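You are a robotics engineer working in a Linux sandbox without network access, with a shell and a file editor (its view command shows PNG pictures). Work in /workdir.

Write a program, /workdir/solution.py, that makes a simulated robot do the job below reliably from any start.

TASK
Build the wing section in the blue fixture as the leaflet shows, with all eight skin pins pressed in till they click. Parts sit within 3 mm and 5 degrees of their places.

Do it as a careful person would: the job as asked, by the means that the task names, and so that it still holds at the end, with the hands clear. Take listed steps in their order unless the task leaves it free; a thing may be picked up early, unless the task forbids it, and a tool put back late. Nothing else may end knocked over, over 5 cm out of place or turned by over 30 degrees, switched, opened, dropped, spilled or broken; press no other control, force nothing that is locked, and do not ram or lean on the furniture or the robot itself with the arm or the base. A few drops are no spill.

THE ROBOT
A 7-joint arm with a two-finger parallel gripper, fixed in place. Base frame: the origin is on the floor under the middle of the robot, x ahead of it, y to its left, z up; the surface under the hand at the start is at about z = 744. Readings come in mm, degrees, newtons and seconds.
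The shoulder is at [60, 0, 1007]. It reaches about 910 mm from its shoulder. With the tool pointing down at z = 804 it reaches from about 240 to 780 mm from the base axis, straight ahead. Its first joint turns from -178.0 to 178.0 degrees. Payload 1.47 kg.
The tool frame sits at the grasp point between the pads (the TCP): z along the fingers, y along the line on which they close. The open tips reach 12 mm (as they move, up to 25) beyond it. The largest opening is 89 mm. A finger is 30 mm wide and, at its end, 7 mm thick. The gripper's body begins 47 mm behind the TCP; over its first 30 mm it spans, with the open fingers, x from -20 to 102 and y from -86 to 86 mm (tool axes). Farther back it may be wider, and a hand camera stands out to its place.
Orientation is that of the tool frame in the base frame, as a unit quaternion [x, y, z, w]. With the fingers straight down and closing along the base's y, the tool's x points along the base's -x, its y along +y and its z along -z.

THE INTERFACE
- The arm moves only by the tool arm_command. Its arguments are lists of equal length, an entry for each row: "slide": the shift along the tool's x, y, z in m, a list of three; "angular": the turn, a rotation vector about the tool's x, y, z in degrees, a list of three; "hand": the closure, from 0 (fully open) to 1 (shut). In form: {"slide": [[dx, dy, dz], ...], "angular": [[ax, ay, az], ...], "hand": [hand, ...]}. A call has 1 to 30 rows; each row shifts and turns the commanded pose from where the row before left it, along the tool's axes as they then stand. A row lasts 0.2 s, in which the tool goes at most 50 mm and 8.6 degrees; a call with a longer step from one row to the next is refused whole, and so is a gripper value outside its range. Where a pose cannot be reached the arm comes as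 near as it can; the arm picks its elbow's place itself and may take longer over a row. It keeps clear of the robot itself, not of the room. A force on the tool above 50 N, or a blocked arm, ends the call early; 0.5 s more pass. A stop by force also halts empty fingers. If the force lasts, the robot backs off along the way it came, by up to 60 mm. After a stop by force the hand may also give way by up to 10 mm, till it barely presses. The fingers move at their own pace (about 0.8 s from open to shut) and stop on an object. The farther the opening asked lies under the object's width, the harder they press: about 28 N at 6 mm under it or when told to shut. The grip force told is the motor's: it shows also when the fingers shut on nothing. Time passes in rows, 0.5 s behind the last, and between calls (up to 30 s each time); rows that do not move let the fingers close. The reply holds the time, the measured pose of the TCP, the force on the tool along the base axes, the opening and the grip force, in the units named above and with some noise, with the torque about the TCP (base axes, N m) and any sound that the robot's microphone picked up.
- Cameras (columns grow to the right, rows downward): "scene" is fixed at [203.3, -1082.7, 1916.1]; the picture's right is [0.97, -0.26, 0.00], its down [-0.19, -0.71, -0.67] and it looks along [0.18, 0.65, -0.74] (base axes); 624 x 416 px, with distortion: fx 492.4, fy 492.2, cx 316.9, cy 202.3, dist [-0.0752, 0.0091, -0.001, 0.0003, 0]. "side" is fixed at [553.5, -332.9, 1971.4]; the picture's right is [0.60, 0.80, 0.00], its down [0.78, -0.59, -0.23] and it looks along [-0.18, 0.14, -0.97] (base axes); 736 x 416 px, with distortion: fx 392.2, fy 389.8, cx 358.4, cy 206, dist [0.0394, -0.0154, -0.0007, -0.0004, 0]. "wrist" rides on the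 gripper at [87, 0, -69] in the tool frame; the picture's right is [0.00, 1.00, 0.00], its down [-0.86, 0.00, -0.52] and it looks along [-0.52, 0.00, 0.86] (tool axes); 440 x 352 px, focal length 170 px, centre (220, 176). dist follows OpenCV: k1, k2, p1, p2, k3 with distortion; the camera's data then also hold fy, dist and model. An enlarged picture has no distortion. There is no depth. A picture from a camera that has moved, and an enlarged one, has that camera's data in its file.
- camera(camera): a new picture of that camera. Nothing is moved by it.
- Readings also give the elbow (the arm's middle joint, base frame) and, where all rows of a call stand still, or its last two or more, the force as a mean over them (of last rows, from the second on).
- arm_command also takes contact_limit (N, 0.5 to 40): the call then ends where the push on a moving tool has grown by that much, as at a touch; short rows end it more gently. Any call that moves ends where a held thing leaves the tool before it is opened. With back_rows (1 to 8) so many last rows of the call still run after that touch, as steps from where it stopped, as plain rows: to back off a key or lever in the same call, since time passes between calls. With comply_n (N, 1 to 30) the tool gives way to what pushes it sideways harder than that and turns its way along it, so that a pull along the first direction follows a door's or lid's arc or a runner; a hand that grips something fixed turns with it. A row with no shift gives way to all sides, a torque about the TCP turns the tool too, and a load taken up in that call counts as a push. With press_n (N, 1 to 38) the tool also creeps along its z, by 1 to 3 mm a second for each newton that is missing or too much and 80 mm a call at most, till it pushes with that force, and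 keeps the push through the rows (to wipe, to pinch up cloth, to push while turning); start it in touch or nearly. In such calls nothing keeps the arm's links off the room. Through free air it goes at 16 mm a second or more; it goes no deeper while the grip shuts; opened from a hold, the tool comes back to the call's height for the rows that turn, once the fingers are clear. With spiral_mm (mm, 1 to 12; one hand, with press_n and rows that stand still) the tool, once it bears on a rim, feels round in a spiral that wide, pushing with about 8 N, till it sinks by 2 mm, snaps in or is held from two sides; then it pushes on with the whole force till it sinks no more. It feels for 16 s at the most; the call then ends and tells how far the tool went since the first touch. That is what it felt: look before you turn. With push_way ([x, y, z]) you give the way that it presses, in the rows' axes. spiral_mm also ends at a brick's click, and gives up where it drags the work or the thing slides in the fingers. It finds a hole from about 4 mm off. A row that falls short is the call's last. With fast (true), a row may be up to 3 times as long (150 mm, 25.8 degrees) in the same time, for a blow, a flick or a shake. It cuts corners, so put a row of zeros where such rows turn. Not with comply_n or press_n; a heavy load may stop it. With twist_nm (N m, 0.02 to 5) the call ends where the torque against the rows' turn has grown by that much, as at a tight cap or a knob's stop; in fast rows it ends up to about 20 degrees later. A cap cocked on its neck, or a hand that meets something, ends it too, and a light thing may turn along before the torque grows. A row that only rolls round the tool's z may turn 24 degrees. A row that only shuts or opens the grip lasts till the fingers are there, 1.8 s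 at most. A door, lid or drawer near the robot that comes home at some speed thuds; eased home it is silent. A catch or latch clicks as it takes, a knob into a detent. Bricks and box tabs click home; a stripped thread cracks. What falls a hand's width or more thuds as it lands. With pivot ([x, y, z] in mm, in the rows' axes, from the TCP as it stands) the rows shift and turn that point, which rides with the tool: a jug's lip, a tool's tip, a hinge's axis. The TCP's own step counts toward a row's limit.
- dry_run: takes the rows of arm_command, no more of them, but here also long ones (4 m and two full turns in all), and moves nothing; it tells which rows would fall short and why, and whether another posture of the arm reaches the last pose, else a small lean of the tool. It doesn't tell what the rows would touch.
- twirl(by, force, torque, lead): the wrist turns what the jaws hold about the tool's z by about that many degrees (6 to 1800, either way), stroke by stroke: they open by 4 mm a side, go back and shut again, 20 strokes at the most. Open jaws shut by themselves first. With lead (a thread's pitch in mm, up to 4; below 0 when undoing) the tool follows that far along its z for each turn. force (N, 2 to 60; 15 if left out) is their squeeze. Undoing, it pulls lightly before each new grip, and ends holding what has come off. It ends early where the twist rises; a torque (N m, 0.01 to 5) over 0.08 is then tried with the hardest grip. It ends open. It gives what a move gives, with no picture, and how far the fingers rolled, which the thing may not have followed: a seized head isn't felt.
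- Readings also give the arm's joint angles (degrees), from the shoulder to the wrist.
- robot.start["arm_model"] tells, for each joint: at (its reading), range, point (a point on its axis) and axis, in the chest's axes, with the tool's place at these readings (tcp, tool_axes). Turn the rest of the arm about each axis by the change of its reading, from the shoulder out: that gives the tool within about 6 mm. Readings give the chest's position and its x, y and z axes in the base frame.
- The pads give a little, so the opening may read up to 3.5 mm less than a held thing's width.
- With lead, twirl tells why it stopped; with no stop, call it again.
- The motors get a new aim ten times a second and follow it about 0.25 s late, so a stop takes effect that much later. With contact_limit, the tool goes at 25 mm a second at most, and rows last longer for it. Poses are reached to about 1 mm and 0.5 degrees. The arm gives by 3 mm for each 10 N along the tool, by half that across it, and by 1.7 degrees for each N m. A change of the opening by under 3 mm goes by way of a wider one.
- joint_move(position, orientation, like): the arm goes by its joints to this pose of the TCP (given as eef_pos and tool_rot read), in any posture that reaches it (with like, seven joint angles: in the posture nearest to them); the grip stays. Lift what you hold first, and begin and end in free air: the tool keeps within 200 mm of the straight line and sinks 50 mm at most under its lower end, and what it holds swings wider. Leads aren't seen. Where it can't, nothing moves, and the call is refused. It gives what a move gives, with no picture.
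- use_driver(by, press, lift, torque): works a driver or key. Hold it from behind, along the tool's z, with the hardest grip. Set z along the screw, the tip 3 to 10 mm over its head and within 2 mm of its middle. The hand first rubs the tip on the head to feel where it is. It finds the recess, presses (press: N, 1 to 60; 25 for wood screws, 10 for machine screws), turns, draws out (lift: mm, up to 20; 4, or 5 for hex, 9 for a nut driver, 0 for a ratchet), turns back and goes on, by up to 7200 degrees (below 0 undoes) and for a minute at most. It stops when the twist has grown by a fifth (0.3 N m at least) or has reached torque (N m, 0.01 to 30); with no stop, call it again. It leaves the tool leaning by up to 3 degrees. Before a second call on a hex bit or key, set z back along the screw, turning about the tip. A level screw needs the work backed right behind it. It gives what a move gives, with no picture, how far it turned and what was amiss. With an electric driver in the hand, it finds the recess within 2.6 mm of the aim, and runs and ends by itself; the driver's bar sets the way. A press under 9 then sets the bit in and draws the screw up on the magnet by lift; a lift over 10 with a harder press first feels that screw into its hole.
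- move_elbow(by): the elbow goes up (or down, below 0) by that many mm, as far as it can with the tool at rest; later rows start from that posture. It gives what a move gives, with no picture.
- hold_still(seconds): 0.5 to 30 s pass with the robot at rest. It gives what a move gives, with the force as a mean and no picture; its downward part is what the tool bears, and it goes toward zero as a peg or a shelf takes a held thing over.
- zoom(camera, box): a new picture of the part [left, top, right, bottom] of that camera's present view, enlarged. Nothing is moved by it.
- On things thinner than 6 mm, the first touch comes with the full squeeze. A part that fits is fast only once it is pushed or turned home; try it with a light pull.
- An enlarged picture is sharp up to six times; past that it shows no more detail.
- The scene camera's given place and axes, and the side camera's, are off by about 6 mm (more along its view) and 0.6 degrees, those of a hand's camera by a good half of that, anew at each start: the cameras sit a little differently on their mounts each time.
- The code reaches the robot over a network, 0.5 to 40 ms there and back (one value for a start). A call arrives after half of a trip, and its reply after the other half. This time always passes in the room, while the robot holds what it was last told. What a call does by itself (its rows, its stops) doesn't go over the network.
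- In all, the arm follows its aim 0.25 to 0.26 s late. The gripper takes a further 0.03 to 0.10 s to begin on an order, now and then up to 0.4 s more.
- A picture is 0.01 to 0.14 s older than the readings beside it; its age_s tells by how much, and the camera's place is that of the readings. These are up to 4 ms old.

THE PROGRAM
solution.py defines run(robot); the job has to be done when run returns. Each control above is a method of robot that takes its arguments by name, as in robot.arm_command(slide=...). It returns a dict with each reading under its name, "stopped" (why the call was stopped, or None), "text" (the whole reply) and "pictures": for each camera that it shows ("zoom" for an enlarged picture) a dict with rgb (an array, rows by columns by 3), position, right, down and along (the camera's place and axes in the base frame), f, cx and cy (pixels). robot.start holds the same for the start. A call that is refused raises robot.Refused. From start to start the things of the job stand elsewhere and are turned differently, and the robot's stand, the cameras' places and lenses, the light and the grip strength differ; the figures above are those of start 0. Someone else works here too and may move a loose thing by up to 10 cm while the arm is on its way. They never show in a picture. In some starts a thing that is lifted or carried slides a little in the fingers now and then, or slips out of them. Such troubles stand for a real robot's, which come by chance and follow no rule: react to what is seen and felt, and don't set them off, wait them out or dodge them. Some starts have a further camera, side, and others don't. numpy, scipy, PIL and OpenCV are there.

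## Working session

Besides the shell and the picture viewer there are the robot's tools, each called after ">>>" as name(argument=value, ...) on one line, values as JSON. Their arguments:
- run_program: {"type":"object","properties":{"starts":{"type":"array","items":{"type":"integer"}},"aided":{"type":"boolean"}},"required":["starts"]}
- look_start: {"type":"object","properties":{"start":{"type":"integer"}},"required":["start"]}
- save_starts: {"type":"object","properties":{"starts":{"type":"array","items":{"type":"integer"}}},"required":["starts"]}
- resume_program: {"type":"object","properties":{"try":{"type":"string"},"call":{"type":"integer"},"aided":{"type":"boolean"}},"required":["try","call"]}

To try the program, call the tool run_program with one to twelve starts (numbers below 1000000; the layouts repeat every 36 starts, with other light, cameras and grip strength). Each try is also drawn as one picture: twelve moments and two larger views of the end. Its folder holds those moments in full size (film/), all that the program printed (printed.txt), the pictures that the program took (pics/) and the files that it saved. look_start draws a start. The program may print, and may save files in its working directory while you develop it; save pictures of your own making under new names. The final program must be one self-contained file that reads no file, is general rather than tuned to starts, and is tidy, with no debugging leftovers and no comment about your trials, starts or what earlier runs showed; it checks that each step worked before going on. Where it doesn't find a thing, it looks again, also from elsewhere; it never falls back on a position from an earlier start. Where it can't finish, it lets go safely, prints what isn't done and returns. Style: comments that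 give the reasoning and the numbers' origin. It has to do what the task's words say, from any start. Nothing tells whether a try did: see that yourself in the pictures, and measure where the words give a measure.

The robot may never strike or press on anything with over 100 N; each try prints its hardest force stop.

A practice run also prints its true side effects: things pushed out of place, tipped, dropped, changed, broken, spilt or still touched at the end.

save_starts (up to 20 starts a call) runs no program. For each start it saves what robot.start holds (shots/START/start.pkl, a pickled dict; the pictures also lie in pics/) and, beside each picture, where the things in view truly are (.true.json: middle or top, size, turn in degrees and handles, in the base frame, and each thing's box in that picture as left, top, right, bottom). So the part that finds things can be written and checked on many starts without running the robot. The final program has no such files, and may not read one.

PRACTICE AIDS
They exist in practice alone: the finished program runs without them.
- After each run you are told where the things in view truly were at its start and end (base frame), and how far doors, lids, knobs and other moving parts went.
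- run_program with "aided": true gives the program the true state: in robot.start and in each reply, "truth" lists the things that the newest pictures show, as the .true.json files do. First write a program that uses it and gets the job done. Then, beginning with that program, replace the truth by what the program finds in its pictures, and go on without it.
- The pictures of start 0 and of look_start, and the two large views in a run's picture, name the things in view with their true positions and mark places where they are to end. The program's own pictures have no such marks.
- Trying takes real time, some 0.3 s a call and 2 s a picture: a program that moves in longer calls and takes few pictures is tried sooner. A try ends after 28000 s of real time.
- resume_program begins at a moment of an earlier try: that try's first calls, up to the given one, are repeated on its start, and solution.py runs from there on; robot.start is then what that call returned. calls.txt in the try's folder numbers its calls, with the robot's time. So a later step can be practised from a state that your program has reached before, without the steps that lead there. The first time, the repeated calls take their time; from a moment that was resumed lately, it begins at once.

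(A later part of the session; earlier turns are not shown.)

```bash
cd /workdir; ls; ls src dev runs; wc -l src/*; cat src/00_head.py src/10_geometry.py src/20_models.py
```

```text
dev
pics
runs
shots
solution.py
src
start0
dev:
a2.py
aided.py
ba.py
base.py
build.sh
c1.py
c2.py
c3.py
cal.pkl
cal.py
collect.py
devtools.py
f1.py
f2.py
f3.py
f4.py
f5.py
f6.py
f7.py
f8.py
l1.py
l2.py
l3.py
l4.py
lib.py
m1.py
m2.py
m3.py
m4.py
sheet.py
t1.py
t2.py
tools.py

runs:
002_start0
003_start0
004_start0
005_start0
006_start0
007_start0
008_start9
009_start1
009_start13
009_start2
009_start4
009_start7
009_start8

src:
00_head.py
10_geometry.py
20_models.py
30_vision.py
40_arm.py
50_scene.py
60_job.py
    7 src/00_head.py
  104 src/10_geometry.py
  114 src/20_models.py
  284 src/30_vision.py
  107 src/40_arm.py
  190 src/50_scene.py
  259 src/60_job.py
 1065 total
from functools import lru_cache

import cv2
import numpy as np
from numpy.linalg import inv, norm
from scipy.spatial.transform import Rotation

# ---------------------------------------------------------------- poses and shapes
# Lengths are in mm and angles in degrees. A pose is a 4 x 4 matrix.


def pose(p=(0, 0, 0), R=None):
    T = np.eye(4)
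    T[:3, 3] = p
    if R is not None:
        T[:3, :3] = R
    return T


def shift(x=0.0, y=0.0, z=0.0):
    return pose((x, y, z))


def turn(axis, angle):
    return pose(R=Rotation.from_euler(axis, angle, degrees=True).as_matrix())


def nudge(d):
    """The pose for a shift d[:3] and a rotation vector d[3:]."""
    return pose(d[:3], Rotation.from_rotvec(d[3:], degrees=True).as_matrix())


def offset(A, B):
    """Shift and rotation vector that lead from pose A to pose B, in A's axes."""
    D = inv(A) @ B
    return np.r_[D[:3, 3], Rotation.from_matrix(D[:3, :3]).as_rotvec(degrees=True)]


def apply(T, points):
    return np.asarray(points, float) @ T[:3, :3].T + T[:3, 3]


def heading(v):
    return np.degrees(np.arctan2(v[1], v[0]))


def unit(v):
    return v / np.maximum(norm(v, axis=-1, keepdims=True), 1e-9)


def circle(u, v, r, n=20):
    a = np.arange(n) * 2 * np.pi / n
    return np.c_[u + r * np.cos(a), v + r * np.sin(a)]


def prism(outline, axis, lo, hi):
    """Faces (corners, normal) and edges (two ends, two normals) of an outline drawn out along an axis."""
    flat = np.array(outline, float)
    ends = [np.insert(flat, axis, h, axis=1) for h in (lo, hi)]
    e = np.eye(3)[axis]
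    sides = unit(np.cross(np.roll(ends[0], -1, 0) - ends[0], e))
    sides *= np.sign(np.sum(sides * (ends[0] - ends[0].mean(0)) * norm(np.roll(flat, -1, 0) - flat, axis=1)[:, None]))
    faces, edges = [(ends[0], -e), (ends[1], e)], []
    for i, n in enumerate(sides):
        j = (i + 1) % len(flat)
        faces.append((np.array([ends[0][i], ends[0][j], ends[1][j], ends[1][i]]), n))
        edges += [(ends[0][i], ends[0][j], n, -e), (ends[1][i], ends[1][j], n, e),
                  (ends[0][i], ends[1][i], n, sides[i - 1])]
    return faces, edges


def box(x0, x1, y0, y1, z0, z1):
    return prism([(x0, y0), (x1, y0), (x1, y1), (x0, y1)], 2, z0, z1)


def mark(outline, axis, level, side=1):
    """A line drawn on a face, such as a hole's rim: edges without faces."""
    ring = np.insert(np.array(outline, float), axis, level, axis=1)
    n = side * np.eye(3)[axis]
    return [], [(a, b, n, n) for a, b in zip(ring, np.roll(ring, -1, 0))]


def placed(pieces, T):
    """The same (colour, prism) pairs, moved to the pose T."""
    R = T[:3, :3]
    return [(colour, ([(apply(T, corners), R @ n) for corners, n in faces],
                      [(apply(T, a), apply(T, b), R @ n1, R @ n2) for a, b, n1, n2 in edges]))
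            for colour, (faces, edges) in pieces]


class Shape:
    """A body as the camera sees it: its faces, and points along its edges."""

    def __init__(self, pieces, step=4.0):
        """pieces: (colour, prism) pairs; a piece without a colour only hides what lies behind it."""
        self.pieces = pieces
        faces = [(corners, n, colour or "") for colour, (faces, _) in pieces for corners, n in faces]
        self.corners = np.vstack([corners for corners, _, _ in faces])
        self.starts = np.cumsum([0] + [len(corners) for corners, _, _ in faces])
        self.normals, self.paints = np.array([n for _, n, _ in faces]), np.array([colour for _, _, colour in faces])
        rows, colours = [], []
        for colour, (_, edges) in pieces:
            for a, b, n1, n2 in edges if colour else []:
                count = max(1, round(norm(b - a) / step))
                for s in (np.arange(count) + 0.5) / count:
                    rows.append((a + s * (b - a), unit(b - a), n1, n2))
                    colours.append(colour)
        self.points, self.tangents, self.n1, self.n2 = np.array(rows).reshape(-1, 4, 3).transpose(1, 0, 2)
        self.colours = np.array(colours)
        bend = np.sum(self.n1 * self.n2, 1)
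        self.distinct = (bend < 0.87) | (bend > 0.9999)  # a bend of over 30 degrees, or a drawn line
# ---------------------------------------------------------------- the kit
# All sizes were measured in close-up pictures. The fixture's frame lies on top of its plate, midway
# between the dowels: x runs from the ribs' noses (the brass bar's side) to their tails, y along the span.

STATIONS = (-96, -48, 0, 48, 96)  # the combs' slots
HOLES = (-72, -24, 24, 72)  # the pin holes along a spar
PLATE = [("blue", box(-109.6, 131.6, -149.5, 149.5, -12, 0))]
PLATE += [("blue", prism([(s * 123.2, 0), (s * 148, 0), (s * 148, 50), (s * 125.9, 50), (s * 123.2, 47.3)], 0, -31.9, 31.9))
          for s in (-1, 1)]
TEETH = [("grey", prism([(a, 0), (b, 0), (b, 8), (b - 1.3, 11.8), (a + 1.3, 11.8), (a, 8)], 0, x - 7.9, x + 7.9))
         for x in (-60, 60) for a, b in zip((-115,) + tuple(y + 3.7 for y in STATIONS), tuple(y - 3.7 for y in STATIONS) + (115,))]
FIXTURE = Shape(PLATE + TEETH + [(None, box(-39, -29, -116, 116, 0, 7))], step=5)


def notch(x, half, floor):
    """A notch in a rib's top edge, with its lead-in chamfers, from tail to nose."""
    return [(x + half + 1.45, 50), (x + half, 48), (x + half, floor), (x - half, floor), (x - half, 48), (x - half - 1.45, 50)]


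RIB_OUTLINE = ([(-102.8, 16), (-99.8, 6.7), (-94.6, 1.9), (-88, 0), (-39.6, 0), (-39.6, 8.7), (-28.4, 8.7), (-28.4, 0),
                (127.8, 0), (127.8, 5), (117, 17), (103, 29.5), (85.6, 42.2)]
               + notch(60, 7.5, 32) + notch(20, 6.4, 38) + notch(-20, 6.4, 38) + notch(-60, 7.5, 32)
               + [(-81.7, 45.8), (-94, 36.9), (-100.8, 25.8)])
RIB_HOLES = ((-84, 20.7, 8.4), (0, 21, 10.3), (39, 21, 10.3), (90, 17, 8.4))
RIB_BODY = [("green", prism(RIB_OUTLINE, 1, -2.95, 2.95))]
RIB_BODY += [("green", mark(circle(*hole, n=12), 1, 2.95 * s, s)) for hole in RIB_HOLES for s in (-1, 1)]

SPAR_OUTLINE = [(-122, 36), (-122, 0)] + [(x + dx, z) for x in STATIONS for dx, z in ((-3.5, 0), (-3.5, 18), (3.5, 18), (3.5, 0))]
SPAR_OUTLINE += [(122, 0), (122, 36)]
SPAR_BODY = [("grey", prism(SPAR_OUTLINE, 1, -7.05, 7.05))] + [("grey", mark(circle(x, 0, 2.5, 8), 2, 36)) for x in HOLES]

STRINGER_BODY = [("gold", box(-122, 122, -6, 6, -6, 6))]

SKIN_OUTLINE = [(s * x, s * y) for s in (-1, 1) for x, y in ((122, -69), (122, -18), (148, -12), (148, 12), (122, 18), (122, 69))]
SKIN_BODY = [("white", prism(SKIN_OUTLINE, 2, 0, 3)), ("red", prism(circle(0, 0, 10.9), 2, 3, 27))]
SKIN_BODY += [("white", mark(circle(x, y, 2.6, 8), 2, 3)) for x in HOLES for y in (-60, 60)]
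SKIN_BODY += [("white", mark(circle(x, 0, 3.5, 10), 2, 3)) for x in (-136, 136)]

# A pin's origin is its shoulder, which ends up on the skin.
PIN_BODY = [("orange", prism(circle(0, 0, 5.95), 2, 0, 26)), (None, prism(circle(0, 0, 3, 8), 2, 26, 33.5)),
            ("grey", prism(circle(0, 0, 4.15, 12), 2, 33.5, 36.5)), ("grey", prism(circle(0, 0, 2.3, 12), 2, -10, 0)),
            (None, prism(circle(0, 0, 1, 4), 2, -14, -10))]

# The rib rack and the pin bar have their origins on the bench; SLOTS and SOCKETS are what stands in them.
SLOTS = [shift(0, y, 8) for y in (-68, -34, 0, 34, 68)]
RACK = Shape([("white", box(-79.6, 99.8, -83.9, 83.9, 0, 8))]
             + [("white", box(x - 7.9, x + 7.9, max(y - 13.5, -84), min(y + 13.5, 84), 8, 21.5))
                for x in (-60, 80) for y in (-85, -51, -17, 17, 51, 85)])
SOCKETS = [shift(36 * (i - 3.5), 0, 20.3) for i in range(8)]
BAR = Shape([("white", box(-146, 146, -14, 14, 0, 20.3))])
DOWELS = Shape([(None, prism(circle(0, y, 3, 8), 2, 50, 64)) for y in (-136, 136)])
# The leaflet's board, 420 x 300, leans back by 30 degrees from its front edge (the origin).
STAND = Shape([("white", prism([(0, 0), (0, 5), (148, 266), (175, 266), (175, 0)], 1, -210, 210))], step=10)


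def tip_depth(gap):
    """How far the finger tips reach beyond the TCP: they swing on 55 mm links, from 25 to 12 when wide open."""
    return np.sqrt(55 ** 2 - (gap / 2 - 8.85) ** 2) - 30


@lru_cache(maxsize=None)
def hand_shape(gap):
    """The gripper in the tool's frame: stepped fingers, their flaring links, the body, the camera and the wrist."""
    g, tip, wide = gap / 2, tip_depth(gap), 53 + 0.37 * gap
    pieces = [box(-38, 38, -wide, wide, -160, -47), box(-50, 50, -50, 50, -300, -160), box(38, 102, -45, 45, -100, -72)]
    for s in (-1, 1):
        finger = [(g, tip), (g + 7.5, tip), (g + 7.5, tip - 6), (g + 13.5, tip - 8), (g + 14, tip - 35),
                  (g + 18, tip - 48), (wide, -47), (g, -47)]
        pieces.append(prism([(s * y, z) for y, z in finger], 0, -15.5, 15.5))
    return Shape([("black", piece) for piece in pieces], step=3)


def top_grip(x, floor, yaw, tilt, roll=0):
    """The tool's pose over a part: pads at x along it, their lowest corner at the height `floor`.

    The camera is on the part's +x side before the turn by yaw; a positive tilt points the fingers that way.
    """
    tips = shift(x, 0, floor + 15.5 * abs(np.sin(np.radians(tilt))))
    return turn("z", yaw) @ tips @ turn("y", -tilt) @ turn("x", 180 + roll) @ shift(0, 0, -25)


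class Kind:
    """What the program knows about one sort of part."""

    def __init__(self, name, body, colour, width, grips, seats, turns, lead, early=0.0, step=3.0):
        self.name, self.shape, self.colour = name, Shape(body, step), colour
        self.width = width  # between the pads
        self.seats = seats  # in the fixture's frame
        self.turns = [turn("z", a) for a in turns]  # turns that leave it the same
        self.lead = lead  # from first meeting its guides to its seat
        self.early = early  # it stands by itself this far above its seat and can be pushed home from there
        self.bottom = self.shape.points[:, 2].min()
        # Tilted grips reach farther, but are used only where an upright one will not do.
        self.grips = [(top_grip(x, floor, yaw, tilt), cost + abs(tilt) / 8)
                      for x, floor, yaw, cost in grips for tilt in (0, 10, -10, 20, -20, 30, -30)]


LENGTHWISE = turn("z", 90)
RIB = Kind("rib", RIB_BODY, "green", 6,
           [(s * x, 24, 90 - 90 * s, abs(x - 5) / 15 + (s < 0)) for x in (5, -15, 25, -35, 45) for s in (1, -1)],
           [shift(0, y, 0) for y in STATIONS], (0,), lead=12)
# At 24 mm from the middle the fingers go down between two ribs and the camera sees the part's end.
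SPAR = Kind("spar", SPAR_BODY, "grey", 14,
            [(x, floor, yaw, abs(x) / 25 + 0.5 * (x < 20) + (floor - 10) / 10) for x in range(-72, 73, 12)
             for floor in (10, 19) for yaw in (0, 180)],
            [shift(x, 0, 14) @ LENGTHWISE for x in (60, -60)], (0, 180), lead=36, early=20)
STRINGER = Kind("stringer", STRINGER_BODY, "gold", 12,
                [(x, -3.5, yaw, abs(x) / 25 + 2 * (x < 20)) for x in (-72, -24, 18, 24, 30, 66, 72, 78) for yaw in (0, 180)],
                [shift(x, 0, 44) @ LENGTHWISE for x in (20, -20)], (0, 180), lead=12)
SKIN = Kind("skin", SKIN_BODY, "white", 22, [(0, 7, yaw, 0.5 * (yaw % 180 > 0)) for yaw in range(0, 360, 30)],
            [shift(0, 0, 50) @ LENGTHWISE], (0, 180), lead=14, step=4)
PIN = Kind("pin", PIN_BODY, "orange", 12, [(0, 5, yaw, 0) for yaw in range(0, 360, 45)],
           [shift(x, y, 53) for y in HOLES[::-1] for x in (60, -60)], range(0, 360, 90), lead=14, step=1.5)
STEPS = (RIB, SPAR, STRINGER, SKIN, PIN)  # the leaflet's order
```

```bash
cd /workdir; cat src/30_vision.py src/40_arm.py
```

```text
# ---------------------------------------------------------------- pictures

WOOD = np.array([0.20, -0.26])  # the bench top's ln(R/G) and ln(B/G) under neutral light


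def ramp(x, lo, hi):
    return np.clip((x - lo) / (hi - lo), 0, 1)


def sample(image, uv):
    """The image at picture coordinates (pixel middles lie at whole numbers plus a half)."""
    at = (uv - 0.5).astype(np.float32)
    return cv2.remap(image, at[..., 0], at[..., 1], cv2.INTER_LINEAR, borderMode=cv2.BORDER_REPLICATE)


class Camera:
    """A camera at the pose T (x right, y down, z along the view)."""

    def __init__(self, T, f, centre, w, h, dist=None):
        self.T, self.f, self.centre, self.w, self.h, self.dist = T, f, np.array(centre), w, h, dist
        self.xs, self.ys = (np.arange(w) + 0.5 - centre[0]) / f, (np.arange(h)[:, None] + 0.5 - centre[1]) / f

    def pixels(self, Q):
        """Picture coordinates of points in the camera's frame."""
        xy = Q[..., :2] / np.maximum(Q[..., 2:], 1e-3)
        if self.dist is not None:
            r2 = np.minimum(np.sum(xy ** 2, -1, keepdims=True), 1.5)
            xy = xy * (1 + self.dist[0] * r2 + self.dist[1] * r2 ** 2)
        return self.centre + self.f * xy

    def project(self, points):
        return self.pixels(apply(inv(self.T), points))

    def inside(self, uv, rim=0):
        return np.all((uv > rim) & (uv < np.array([self.w, self.h]) - rim), axis=-1)

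    def on_level(self, uv, z):
        """Where the sight lines through these pixels meet the height z."""
        xy = (np.asarray(uv, float) - self.centre) / self.f
        rays = np.concatenate([xy, np.ones_like(xy[..., :1])], -1) @ self.T[:3, :3].T
        return self.T[:3, 3] + rays * (z - self.T[2, 3]) / rays[..., 2:]

    def render(self, bodies):
        """For each pixel, 1 / depth of the nearest face of these (shape, pose), and that face's number (or -1)."""
        near = np.zeros((self.h, self.w), np.float32)
        which = np.full((self.h, self.w), -1, np.int16)
        size = (self.w, self.h)
        for shape, T in bodies:
            C, first = inv(self.T) @ T, shape.starts[:-1]
            corners, normals = apply(C, shape.corners), shape.normals @ C[:3, :3].T
            pixels, offsets = self.pixels(corners) - 0.5, np.sum(corners[first] * normals, 1)
            lo = np.clip(np.floor(np.minimum.reduceat(pixels, first)), 0, size).astype(int)
            hi = np.clip(np.ceil(np.maximum.reduceat(pixels, first)) + 1, 0, size).astype(int)
            nearest, farthest = np.minimum.reduceat(corners[:, 2], first), np.maximum.reduceat(corners[:, 2], first)
            for i in np.flatnonzero((offsets < -1e-3) & (farthest > 10) & np.all(hi > lo, 1)):
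                (u0, v0), (u1, v1), uv = lo[i], hi[i], pixels[first[i]:shape.starts[i + 1]]
                if nearest[i] < 10:  # cut off what lies behind the lens
                    Q, cut = corners[first[i]:shape.starts[i + 1]], []
                    for p, q in zip(Q, np.roll(Q, -1, 0)):
                        cut += [p] if p[2] >= 10 else []
                        cut += [p + (q - p) * (10 - p[2]) / (q[2] - p[2])] if (p[2] >= 10) != (q[2] >= 10) else []
                    uv = self.pixels(np.array(cut)) - 0.5
                cover = np.zeros((v1 - v0, u1 - u0), np.uint8)
                cv2.fillPoly(cover, [((uv - lo[i]) * 16).astype(np.int32)], 1, shift=4)
                n = normals[i] / offsets[i]
                value = np.minimum(n[0] * self.xs[u0:u1] + (n[1] * self.ys[v0:v1] + n[2]), 1 / max(nearest[i], 10)) * cover
                wins = value > near[v0:v1, u0:u1]
                near[v0:v1, u0:u1][wins] = value[wins]
                which[v0:v1, u0:u1][wins] = i
        return near, which


class View(Camera):
    """One picture with its camera."""

    def __init__(self, picture, cast=None):
        self.rgb = picture["rgb"].astype(np.float32)
        self.smooth = cv2.GaussianBlur(self.rgb, (0, 0), 0.6)
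        axes = np.array([picture["right"], picture["down"], picture["along"]], float).T
        super().__init__(pose(picture["position"], Rotation.from_matrix(axes).as_matrix()), picture["f"],
                         (picture["cx"], picture["cy"]), self.rgb.shape[1], self.rgb.shape[0], picture.get("dist"))
        # Ratios of the channels do not change with shade or exposure; the 4 calms the grain in the dark.
        logs = np.log(self.smooth + 4)
        self.chroma = logs[..., [0, 2]] - logs[..., [1]]
        self.cast = self.wood_cast() if cast is None else cast
        self.hand = []  # (shape, pose) of the fingers and what they hold: they hide the scene
        self.maps = {}
        self.last_hidden = None, None

    def wood_cast(self):
        """The camera's colour cast, from the bench top that fills much of every picture."""
        wood = (norm(self.chroma - WOOD, axis=2) < 0.15) & (self.smooth[..., 1] > 90)
        return np.median(self.chroma[wood], 0) - WOOD if wood.sum() > 2000 else np.zeros(2)

    def colour(self, name):
        """For each pixel, from 0 to 1, how much it looks like that material."""
        if name not in self.maps:
            a, b = np.moveaxis(self.chroma - self.cast, 2, 0)
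            light = self.smooth.max(2)
            rules = {
                "blue": lambda: ramp(b - a, 0.15, 0.35) * ramp(b, 0.08, 0.2),
                "green": lambda: ramp(-a, -0.02, 0.06) * ramp(-b, 0.1, 0.25),
                "gold": lambda: ramp(-b - 0.8 * a, 0.2, 0.36) * ramp(a, -0.04, 0.04),
                "orange": lambda: ramp(a + 0.4 * b, 0.15, 0.26) * ramp(-b, 0.1, 0.22),
                "red": lambda: ramp(a, 0.35, 0.6) * ramp(b, -0.28, -0.16),
                "white": lambda: ramp(np.hypot(a, b), 0.22, 0.12) * ramp(light, 40, 70),
                "grey": lambda: ramp(b - a, -0.36, -0.24) * ramp(b - a, 0.35, 0.2) * ramp(a, -0.14, -0.08),
                "wood": lambda: ramp(np.hypot(a - WOOD[0], b - WOOD[1]), 0.2, 0.1),
            }
            self.maps[name] = (rules[name]() * ramp(light, 20, 35)).astype(np.float32)
        return self.maps[name]

    def hidden(self, others):
        """1 / depth of these bodies and the hand, grown by a pixel."""
        bodies = list(others) + self.hand
        key = self.T.tobytes(), [T.tobytes() for _, T in bodies]
        if key != self.last_hidden[0]:
            self.last_hidden = key, cv2.dilate(self.render(bodies)[0], np.ones((3, 3)))
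        return self.last_hidden[1]

    def cover(self, shape, T, others):
        """Of the pixels where the shape should show: how many have its colour, and how many there are."""
        near, which = self.render([(shape, T)])
        shows = cv2.erode((near > self.hidden(others)).astype(np.uint8), np.ones((2, 2))) > 0
        counts = np.zeros(2)
        for name in set(shape.paints) - {""}:
            own = shows & np.append(shape.paints == name, False)[which]
            counts += (self.colour(name)[own] > 0.3).sum(), own.sum()
        return counts

    def edges(self, shape, T, hidden, reach):
        """Match the shape's visible edges to the picture, searching `reach` pixels to each side.

        Gives the points' numbers, their normals in the picture, the places found and a weight.
        A wide search trusts only outlines where the part's colour ends; a narrow one takes the
        steepest step of any kind, which lies on the edge without the bias of a colour threshold.
        """
        C = inv(self.T) @ T
        Q = apply(C, shape.points)
        front1, front2 = (np.sum(Q * (n @ C[:3, :3].T), 1) < 0 for n in (shape.n1, shape.n2))
        outline = front1 != front2
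        fine = reach <= 2.5
        uv = self.pixels(Q)
        wanted = outline | (front1 & front2 & shape.distinct & fine)
        near = np.maximum(cv2.erode(self.render([(shape, T)])[0], np.ones((3, 3))), hidden)
        k = np.flatnonzero(wanted & (Q[:, 2] > 15) & self.inside(uv, 3))
        k = k[near[uv[k, 1].astype(int), uv[k, 0].astype(int)] * (Q[k, 2] - 3) < 1]
        along = self.pixels(Q[k] + shape.tangents[k] @ C[:3, :3].T) - uv[k]
        keep = norm(along, axis=1) > 0.25 * self.f / Q[k, 2]  # an edge seen end-on has no direction
        k, along = k[keep], unit(along[keep])
        if not len(k):
            return k, along, along, np.zeros(0)
        normal = along[:, ::-1] * (1, -1)
        outward = self.pixels(Q[k] + (shape.n1[k] + shape.n2[k]) @ C[:3, :3].T) - uv[k]
        normal *= np.where(np.sum(normal * outward, 1) < 0, -1, 1)[:, None]
        s = np.arange(-reach - 2, reach + 2.01, 0.5)
        lines = uv[k, None] + s[:, None] * normal[:, None]
        if fine:
            profile = sample(self.smooth, lines)
            step = norm(profile[:, 5:-3] - profile[:, 3:-5], axis=2) / 25
        else:
            profile = np.zeros(lines.shape[:2], np.float32)
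            for name in set(shape.colours[k]):
                own = shape.colours[k] == name
                profile[own] = sample(self.colour(name), lines[own])
            step = np.maximum(profile[:, :-8] + profile[:, 2:-6] - profile[:, 6:-2] - profile[:, 8:], 0)
        s = s[4:-4]
        best = np.argmax((step * (1 - 0.5 * (s / reach) ** 2))[:, 1:-1], 1) + 1
        lo, top, hi = (step[np.arange(len(k)), best + i] for i in (-1, 0, 1))
        found = s[best] + 0.5 * np.clip((lo - hi) / np.minimum(2 * (lo - 2 * top + hi), -1e-6), -1, 1)
        weight = ramp(top, 0.25, 1.2) * (abs(best - len(s) // 2) < len(s) // 2 - 1)
        return k, normal, uv[k] + found[:, None] * normal, weight


def fit(shape, T, views, free, others=(), search=(10, 5, 2.5, 2.5), eye=None):
    """Move a shape's pose T till its edges lie on those in the views.

    free: how far it may plausibly be off, as a shift and a turn about its own axes (0: known).
    With eye (the same for the camera on its mount) the views' poses are corrected as well.
    Gives the pose, how well the pictures bear it out (0 to 1, by edges and colour), and the camera's correction.
    """
    prior = 1 / np.maximum(np.r_[free, np.zeros(6) if eye is None else eye], 1e-4) ** 2
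    hidden = [v.hidden(others) for v in views]
    moved, E, share = np.zeros(12), np.eye(4), 0.0
    for reach in search:
        matches = [v.edges(shape, T, h, reach) for v, h in zip(views, hidden)]
        weight = np.concatenate([m[3] for m in matches])
        if weight.sum() < 4:
            return T, 0.0, E
        for scale in (reach, reach / 2, reach / 4, reach / 6):
            rows, errors = [], []
            for v, (k, normal, found, _) in zip(views, matches):
                C = inv(v.T) @ T
                Q = apply(C, shape.points[k])
                g = v.f / Q[:, 2:] * np.c_[normal, -np.sum(normal * Q[:, :2], 1) / Q[:, 2]]
                h = g @ C[:3, :3]
                rows.append(np.c_[h, np.radians(np.cross(shape.points[k], h)), -g, -np.radians(np.cross(Q, g))])
                errors.append(np.sum(normal * (found - v.pixels(Q)), 1))
            J, e = np.vstack(rows), np.concatenate(errors)
            w = weight / (1 + (e / scale) ** 2) ** 2 / max(scale, 0.8) ** 2  # outliers lose their say
            d = np.linalg.solve(J.T @ (w[:, None] * J) + np.diag(prior), J.T @ (w * e) - prior * moved)
            moved += d
            T, E = T @ nudge(d[:6]), E @ nudge(d[6:])
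            for v in views if eye is not None else []:
                v.T = v.T @ nudge(d[6:])
        share = np.mean((abs(e) < 0.8) & (weight > 0.2))
    coloured, showing = sum(v.cover(shape, T, others) for v in views)
    return T, (share + coloured / max(showing, 30)) / 2, E


def level_map(views, colour, grid, z, known=()):
    """How much each cell of a level plane looks like that colour, as a mean over the views that see it.

    A thing at that height shows at the same cells in all views, others are smeared out. Closer views count more.
    """
    v, u = np.mgrid[:grid.h, :grid.w] + 0.5
    points = grid.on_level(np.stack([u, v], -1), z)
    total, seen = np.zeros((2, grid.h, grid.w), np.float32)
    for view in views:
        Q = apply(inv(view.T), points)
        uv = view.pixels(Q)
        near = view.hidden(known)
        in_view = view.inside(uv) & (Q[..., 2] > 0) & (sample(near, uv) * Q[..., 2] < 1)
        weight = in_view * view.f ** 2 / np.sum(Q ** 2, -1)
        total += weight * sample(view.colour(colour) * (near == 0), uv)
        seen += weight
    return total / np.maximum(seen, 1e-6)


def best_places(field, grid, z, outline, count):
    """The poses at which this outline, turned about the vertical, best covers the field and little around it."""
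    cell = grid.T[2, 3] / grid.f
    r = int(norm(outline, axis=1).max() / cell) + 7
    x, y, w, h = cv2.boundingRect((field > 0.1).astype(np.uint8))
    field = field[y:y + h + 1, x:x + w + 1]
    best, best_yaw = np.full(field.shape, -1, np.float32), np.zeros(field.shape)
    for yaw in np.arange(0, 180, min(15, 180 / r)):
        inner = np.zeros((2 * r + 1, 2 * r + 1), np.uint8)
        xy = outline @ turn("z", yaw)[:2, :2].T @ grid.T[:2, :2] / cell + r
        cv2.fillPoly(inner, [np.round(xy * 16).astype(np.int32)], 1, shift=4)
        around = cv2.dilate(inner, cv2.getStructuringElement(cv2.MORPH_ELLIPSE, (9, 9))) - inner
        kernel = (inner / inner.sum() - around / around.sum()).astype(np.float32)
        score = cv2.filter2D(field, -1, kernel, borderType=cv2.BORDER_CONSTANT)
        best_yaw[score > best] = yaw
        best = np.maximum(best, score)
    places = []
    while len(places) < count and best.max() > 0.04:
        v, u = np.unravel_index(np.argmax(best), best.shape)
        T = pose(grid.on_level([x + u + 0.5, y + v + 0.5], z)) @ turn("z", best_yaw[v, u])
        places.append(T)
        uv = grid.project(apply(T, np.c_[outline, np.zeros(len(outline))])) - (x, y)
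        cv2.fillPoly(best, [uv.astype(np.int32)], -1)
        cv2.polylines(best, [uv.astype(np.int32)], True, -1, 5)
    return places


def from_above(T, x0, x1, y0, y1, cell):
    """A camera so far overhead that its pixels are a square grid on this part of the level frame T."""
    far = 1e6
    w, h = int((x1 - x0) / cell), int((y1 - y0) / cell)
    return Camera(T @ shift((x0 + x1) / 2, (y0 + y1) / 2, far) @ turn("x", 180), far / cell, (w / 2, h / 2), w, h)


def rectangle(x, y):
    return np.array([(-x, -y), (x, -y), (x, y), (-x, y)], float)


class Relief:
    """The heights of everything on the bench. The hand comes straight down, so this tells all it can meet."""

    def __init__(self, bodies, bench):
        self.grid = from_above(bench, -400, 700, -800, 800, 1)
        near = self.grid.render(bodies)[0].astype(float)
        heights = np.where(near > 0, self.grid.T[2, 3] - 1 / np.maximum(near, 1e-9), 0)
        self.grown = {0: np.maximum(heights, bench[2, 3]).astype(np.float32)}
        self.to_grid = inv(self.grid.T)

    def room(self, points, margin):
        """How far these points could still sink with `margin` to spare sideways (below 0: they are too low)."""
        if margin not in self.grown:
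            disc = cv2.getStructuringElement(cv2.MORPH_ELLIPSE, (2 * margin + 1,) * 2)
            self.grown[margin] = cv2.dilate(self.grown[0], disc)
        uv = np.clip(self.grid.pixels(apply(self.to_grid, points)), 0, (self.grid.w - 1, self.grid.h - 1)).astype(int)
        return np.min(points[:, 2] - self.grown[margin][uv[:, 1], uv[:, 0]])
# ---------------------------------------------------------------- the arm

FULL_GAP = 88.7  # what the open fingers read


class Setback(Exception):
    """A step went wrong in a way that a fresh look and another try may put right."""


class Arm:
    """The robot's controls in terms of poses.

    The commanded pose (aim) is tracked apart from the measured one: the joints stop up to 0.7 mm to
    either side of it, and feeding that back would only add the errors up.
    """

    def __init__(self, robot):
        self.robot = robot
        start, model = robot.start, robot.start["arm_model"]
        chest = pose(start["chest position"], np.array(start["chest axes"], float).T)
        self.zero, self.limits = np.array(model["at"]), np.array(model["range"])
        self.pivots, self.axes = apply(chest, model["point"]), unit(np.array(model["axis"]) @ chest[:3, :3].T)
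        self.home = chest @ pose(model["tcp"], Rotation.from_matrix(np.array(model["tool_axes"]).T).as_matrix())
        self.note(start)
        self.aim, self.closure = self.T, float(np.clip(1 - self.gap / FULL_GAP, 0, 1))

    def note(self, reply):
        self.T = pose(reply["eef_pos"], Rotation.from_quat(reply["tool_rot"]).as_matrix())
        self.force, self.gap = np.array(reply["contact_force"]), reply["finger_gap"]
        self.joints, self.stopped, self.text = np.array(reply["joint angles"]), reply["stopped"], reply["text"]
        devnote(self, reply)  #DEV

    def forward(self, joints):
        """The tool's pose at these joint angles, with each joint's axis and a point on it."""
        turns = Rotation.from_rotvec(self.axes * (joints - self.zero)[:, None], degrees=True).as_matrix()
        T, axes, pivots = np.eye(4), [], []
        for R, axis, pivot in zip(turns, self.axes, self.pivots):
            axes.append(T[:3, :3] @ axis)
            pivots.append(apply(T, pivot))
            T = T @ pose(pivot - R @ pivot, R)
        return T @ self.home, np.array(axes), np.array(pivots)

    def outward(self, p):
        """The level direction from the first joint to this point."""
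        return unit((p - self.pivots[0]) * (1, 1, 0))

    def posture(self, T):
        """Joint angles for a pose with the elbow straight up (third joint at 0), or None if out of reach."""
        azimuth = heading(self.outward(T[:3, 3]))
        q = np.array([azimuth, 0, 0, 80, 0, 80, azimuth - heading(T[:3, 1]) - 90])
        free = [0, 1, 3, 4, 5, 6]
        for _ in range(30):
            at, axes, pivots = self.forward(q)
            error = np.r_[T[:3, 3] - at[:3, 3], 200 * Rotation.from_matrix(T[:3, :3] @ at[:3, :3].T).as_rotvec()]
            if abs(error).max() < 0.5:
                q[6] = (q[6] + 180) % 360 - 180
                return q if self.limits[6, 0] + 6 < q[6] < self.limits[6, 1] - 6 else None
            J = np.c_[np.cross(axes, at[:3, 3] - pivots), 200 * axes].T[:, free]
            step = np.degrees(np.linalg.solve(J.T @ J + 100 * np.eye(6), J.T @ error))
            q[free] += step * min(1, 20 / abs(step).max())
            q[:6] = np.clip(q[:6], self.limits[:6, 0] + 3, self.limits[:6, 1] - 3)
        return None

    def reaches(self, T):
        """Within reach with 20 mm to spare (the model is good to 6), and not folded up against the robot."""
        out = self.outward(T[:3, 3])
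        wrist = apply(T, (0, 0, -250)) - self.pivots[0]
        return wrist @ out > 170 and self.posture(pose(20 * out) @ T) is not None

    def swing(self, T, q):
        """Go by the joints; this also brings the elbow back up and makes the aim exact again."""
        self.note(self.robot.joint_move(position=T[:3, 3].tolist(), orientation=Rotation.from_matrix(T[:3, :3]).as_quat().tolist(),
                                        like=q.tolist()))
        self.aim = self.T if self.stopped else T

    def move(self, T, step=25.0, **options):
        """Go in a straight line, `step` mm or 5 degrees a row. Tells whether it got there."""
        start, d = self.aim, offset(self.aim, T)
        n = max(1, int(np.ceil(max(norm(d[:3]) / step, norm(d[3:]) / 5))))
        slide = [(nudge(d * i / n)[:3, :3].T @ d[:3] / n / 1000).tolist() for i in range(n)]
        for i in range(0, n, 30):
            rows = slide[i:i + 30]
            self.note(self.robot.arm_command(slide=rows, angular=[(d[3:] / n).tolist()] * len(rows),
                                             hand=[self.closure] * len(rows), **options))
            if self.stopped:
                break
        if not self.stopped:
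            self.aim = T
        elif "row's line" in self.text:  # a touch that was asked for leaves the aim on the line
            line = T[:3, 3] - start[:3, 3]
            self.aim = start @ nudge(d * np.clip((self.T[:3, 3] - start[:3, 3]) @ line / max(line @ line, 1e-9), 0, 1))
        else:
            self.aim = self.T
        return not self.stopped

    def rise(self, dz, **options):
        return self.move(shift(z=dz) @ self.aim, **options)

    def fingers(self, gap):
        """Set the opening; 0 grips with full force."""
        closure = float(np.clip(1 - gap / FULL_GAP, 0, 1))
        if closure != self.closure:
            self.closure = closure
            self.note(self.robot.arm_command(slide=[[0, 0, 0]], angular=[[0, 0, 0]], hand=[closure]))

    def wait(self, seconds):
        self.note(self.robot.hold_still(seconds=seconds))
```

```bash
cd /workdir; cat src/50_scene.py
```

```text
# ---------------------------------------------------------------- what is where

BENCH_Z = 744  # the task's figure for the surface; the fixture's fit then measures it
CAMERA_AT = np.array([87.0, 0, -69])  # the hand camera in the tool's frame, from the task
MOUNT_SLACK = (4, 4, 6, 0.6, 0.6, 0.6)  # how far off its stated place it may sit (mm, degrees)
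ON_BENCH = (10, 10, 0.3, 0.1, 0.1, 5)  # how a thing that lies flat may differ from where it was last seen


class GiveUp(Exception):
    """The job can't be finished."""


class Part:
    def __init__(self, kind, T):
        self.kind, self.T = kind, T
        self.seat = None  # its seat in the fixture, once it is known to sit there


class Scene:
    """The hand camera and the model of the bench that is built from its pictures."""

    def __init__(self, robot, arm):
        self.robot, self.arm = robot, arm
        first = View(robot.start["pictures"]["wrist"])
        self.mount = inv(arm.T) @ first.T  # the camera as stated, in the tool's frame
        self.bias = np.zeros(3)  # between the camera's stated place and the tool's readings, in the base frame
        self.eye = np.eye(4)  # the camera as it really sits, against its stated pose
        self.cast = None
        self.pairs = []
        self.fixture = self.bench = self.extent = self.rack = self.bar = self.stand = None
        self.parts = []
        self.held = None  # the part in the fingers
        self.grip = None  # its pose in the tool's frame

    # ---- pictures

    def picture(self, of=None):
        """A picture from the hand camera, enlarged on the points `of` if there are any."""
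        if of is None:
            shot = self.robot.camera(camera="wrist")["pictures"]["wrist"]
        else:
            wide = self.robot.start["pictures"]["wrist"]
            size = np.array(wide["rgb"].shape[1::-1])
            uv = Camera(self.arm.T @ self.mount @ self.eye, wide["f"], (wide["cx"], wide["cy"]), *size).project(of)
            lo, hi = np.clip(uv.min(0) - 12, 0, size), np.clip(uv.max(0) + 12, 0, size)
            half = size / 2 * np.clip(np.max((hi - lo) / size), 0.25, 1)
            middle = np.clip((lo + hi) / 2, half, size - half)
            shot = self.robot.zoom(camera="wrist", box=np.r_[middle - half, middle + half].round().astype(int).tolist())["pictures"]["zoom"]
        view = View(shot, self.cast)
        view.stated = view.T
        self.pairs.append((self.arm.T, view.stated))
        self.place_view(view)
        devpic(self, view, shot)  #DEV
        return view

    def place_view(self, view):
        view.T = pose(-self.bias) @ view.stated @ self.eye
        view.tool = pose(-self.bias) @ view.stated @ inv(self.mount)
        view.hand = [(hand_shape(round(self.arm.gap)), view.tool)]

    def viewpoint(self, target, distance, yaw, pitch, above=14):
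        """A tool pose whose camera sees the target from that far, `above` degrees over the picture's middle.

        The camera's side of the hand points to the heading yaw, and pitch tips the fingers that way.
        """
        R = (turn("z", yaw) @ turn("y", -pitch) @ turn("x", 180))[:3, :3]
        sight = self.mount[:3, :3] @ (0, -np.sin(np.radians(above)), np.cos(np.radians(above)))
        return pose(target - R @ (CAMERA_AT + distance * sight), R)

    # ---- the model

    def bodies(self, without=()):
        fixed = [(FIXTURE, self.fixture), (DOWELS, self.fixture), (RACK, self.rack), (BAR, self.bar), (STAND, self.stand)]
        loose = [(p.kind.shape, p.T) for p in self.parts if p is not self.held and p not in without and p.T is not None]
        return [(shape, T) for shape, T in fixed if T is not None] + loose

    def relief(self, without=()):
        return Relief(self.bodies(without), self.bench)

    def fixture_guesses(self, views, around, reach, count):
        """Poses at which a blue plate of the fixture's size shows in the views."""
        grid = from_above(pose((around[0], around[1], 0)), -reach, reach, -reach, reach, 6)
        z = BENCH_Z + 12
        places = best_places(level_map(views, "blue", grid, z), grid, z, rectangle(120, 149), count)
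        return [T @ shift(-11) if T[:3, 0] @ self.arm.outward(T[:3, 3]) > 0 else T @ turn("z", 180) @ shift(-11) for T in places]

    def confirm_fixture(self, view, near):
        """The fixture's pose if it is in this view. Only the combs and posts tell which way round it is."""
        tries = []
        for guess in self.fixture_guesses([view], near, 400, 1):
            for T in (guess, guess @ shift(22) @ turn("z", 180)):
                T = fit(Shape(PLATE, 5), T, [view], (15, 15, 15, 1, 1, 4), search=(8, 5, 4))[0]
                tries.append(fit(FIXTURE, T, [view], (5, 5, 5, 1, 1, 2), search=(2.5, 2.5))[:2])
        T, score = max(tries, key=lambda t: t[1], default=(None, 0))
        devlog('confirm', [round(t[1], 2) for t in tries])  #DEV
        return pose(T[:3, 3]) @ turn("z", heading(T[:, 0])) if score > 0.65 else None

    def calibrate(self, views):
        """Fit the fixture's pose and the camera's seat on its mount together, and tie the camera to the tool's readings.

        Views from far apart fix the camera's turn; views with the hand turned and tipped fix its shift.
        """
        free = (20, 20, 15, 0, 0, 4)
        T, _, first = fit(Shape(PLATE, 5), self.fixture, views, free, search=(10, 6, 4, 2.5), eye=MOUNT_SLACK)
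        T, score, second = fit(FIXTURE, T, views, free, search=(2.5,) * 4, eye=MOUNT_SLACK)
        self.eye = self.eye @ first @ second
        # stated place = reading + bias + R @ mount; the last three rows lean on the task's figures where the poses say little.
        A = np.vstack([np.c_[tool[:3, :3], np.eye(3)] for tool, _ in self.pairs] + [0.3 * np.eye(3, 6)])
        b = np.concatenate([stated[:3, 3] - tool[:3, 3] for tool, stated in self.pairs] + [0.3 * CAMERA_AT])
        solution = np.linalg.lstsq(A, b, rcond=None)[0]
        turned = Rotation.from_matrix([tool[:3, :3].T @ stated[:3, :3] for tool, stated in self.pairs]).mean()
        self.fixture = pose(self.bias - solution[3:]) @ T
        self.bench = self.fixture @ shift(z=-12)
        self.mount, self.bias = pose(solution[:3], turned.as_matrix()), solution[3:]
        self.cast = np.median([view.wood_cast() for view in views], 0)
        for view in views:
            self.place_view(view)
            view.cast, view.maps = self.cast, {}
        devlog('calib', self.fixture[:3, 3], heading(self.fixture[:, 0]), score, offset(np.eye(4), self.eye), solution)  #DEV
        return score

    def find_bench(self, views):
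        """The bench top's outline: the hull of the wood that joins up with the fixture."""
        grid = from_above(self.bench, -500, 800, -900, 900, 5)
        wood = cv2.morphologyEx((level_map(views, "wood", grid, self.bench[2, 3]) > 0.5).astype(np.uint8), cv2.MORPH_OPEN, np.ones((3, 3)))
        patches = cv2.findContours(cv2.dilate(wood, np.ones((9, 9))), cv2.RETR_EXTERNAL, cv2.CHAIN_APPROX_SIMPLE)[0]
        if not patches:
            raise GiveUp("the bench top can't be made out")
        rim = apply(inv(self.bench), grid.on_level(max(patches, key=cv2.contourArea)[:, 0] + 0.5, self.bench[2, 3]))
        lo, hi = rim.min(0) + 20, rim.max(0) - 20  # less what it was grown by
        self.extent = lo[0], hi[0], lo[1], hi[1]
        devlog('bench', np.array(self.extent))  #DEV

    def search(self, views, shape, colour, outline, height, rests, count, region=None, free=ON_BENCH, without=()):
        """Find a shape by its colour and outline at some height over the bench.

        rests: its possible poses relative to the outline. Gives (score, pose) pairs, the best first.
        """
        grid = from_above(self.bench, *(region or self.extent), 3)
        z, known, found = self.bench[2, 3] + height, self.bodies(without), []
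        for place in best_places(level_map(views, colour, grid, z, known), grid, z, outline, count):
            near = sorted(views, key=lambda v: norm(v.T[:3, 3] - place[:3, 3]) / v.f + 9 * ~v.inside(v.project(place[:3, 3]), 20))[:3]
            for rest in rests:
                T, score, _ = fit(shape, place @ shift(z=-height) @ rest, near, free, known, search=(8, 4, 2.5, 2.5))
                found.append((score, T))
        found.sort(key=lambda f: -f[0])
        devlog('search', colour, [(round(s, 2), apply(inv(self.fixture), T[:3, 3]).round()) for s, T in found[:4]])  #DEV
        return found

    def find_stand(self, views):
        """The leaflet's stand, by its white front edge behind the fixture: the one tall thing near the work."""
        rests = [turn("z", a) @ shift(-15) for a in (0, 180)]
        found = self.search(views, STAND, "white", rectangle(15, 210), 4, rests, 3, (140,) + self.extent[1:])
        self.stand = next((T for score, T in found if T[:3, 0] @ self.bench[:3, 0] > 0 and score > 0.5), None)

    def find_holders(self, views):
        """The rack with its ribs and the bar with its pins, each fitted as one body."""
        if self.rack is None:  # seen from one side the green is smeared, so the neighbouring slots are tried too
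            loaded = Shape(sum((placed(RIB_BODY, T) for T in SLOTS), RACK.pieces), 6)
            rests = [turn("z", a) @ shift(-12.5, y) for a in (0, 180) for y in (-30, 0, 30)]
            for score, T in self.search(views, loaded, "green", rectangle(112, 75), 35, rests, 1)[:1]:
                if score > 0.62:
                    self.rack = T
                    self.parts += [Part(RIB, T @ slot) for slot in SLOTS]
        if self.bar is None:
            loaded = Shape(sum((placed(PIN_BODY, T) for T in SOCKETS), BAR.pieces))
            for score, T in self.search(views, loaded, "white", rectangle(146, 14), 20, [np.eye(4)], 4)[:1]:
                if score > 0.62:
                    self.bar = T
                    self.parts += [Part(PIN, T @ socket) for socket in SOCKETS]

    def find_loose(self, views):
        """The skin, the stringers and the spars where they lie on the bench; each hides from the next search."""
        for kind, outline, height, rest in ((SKIN, np.array(SKIN_OUTLINE, float), 3, 0), (STRINGER, rectangle(122, 6), 8, 6),
                                            (SPAR, rectangle(122, 7), 36, 0)):
            missing = len(kind.seats) - sum(p.kind is kind for p in self.parts)
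            if not missing:
                continue
            for score, T in self.search(views, kind.shape, kind.colour, outline, height, [shift(z=rest)], missing + 2):
                twin = any(p.kind is kind and abs(offset(p.T, T)[1]) < 12 and norm(offset(p.T, T)[:3]) < 200 for p in self.parts)
                if missing and score > 0.55 and not twin:
                    self.parts.append(Part(kind, T))
                    missing -= 1

    def missing(self):
        return [kind.name for kind in STEPS if sum(p.kind is kind for p in self.parts) < len(kind.seats)]

    def refit(self, part, views, free, search=(8, 4, 2.5, 2.5)):
        """The part's pose in these views, starting from where it is thought to be, and its score."""
        return fit(part.kind.shape, part.T, views, free, self.bodies([part]), search)[:2]
```

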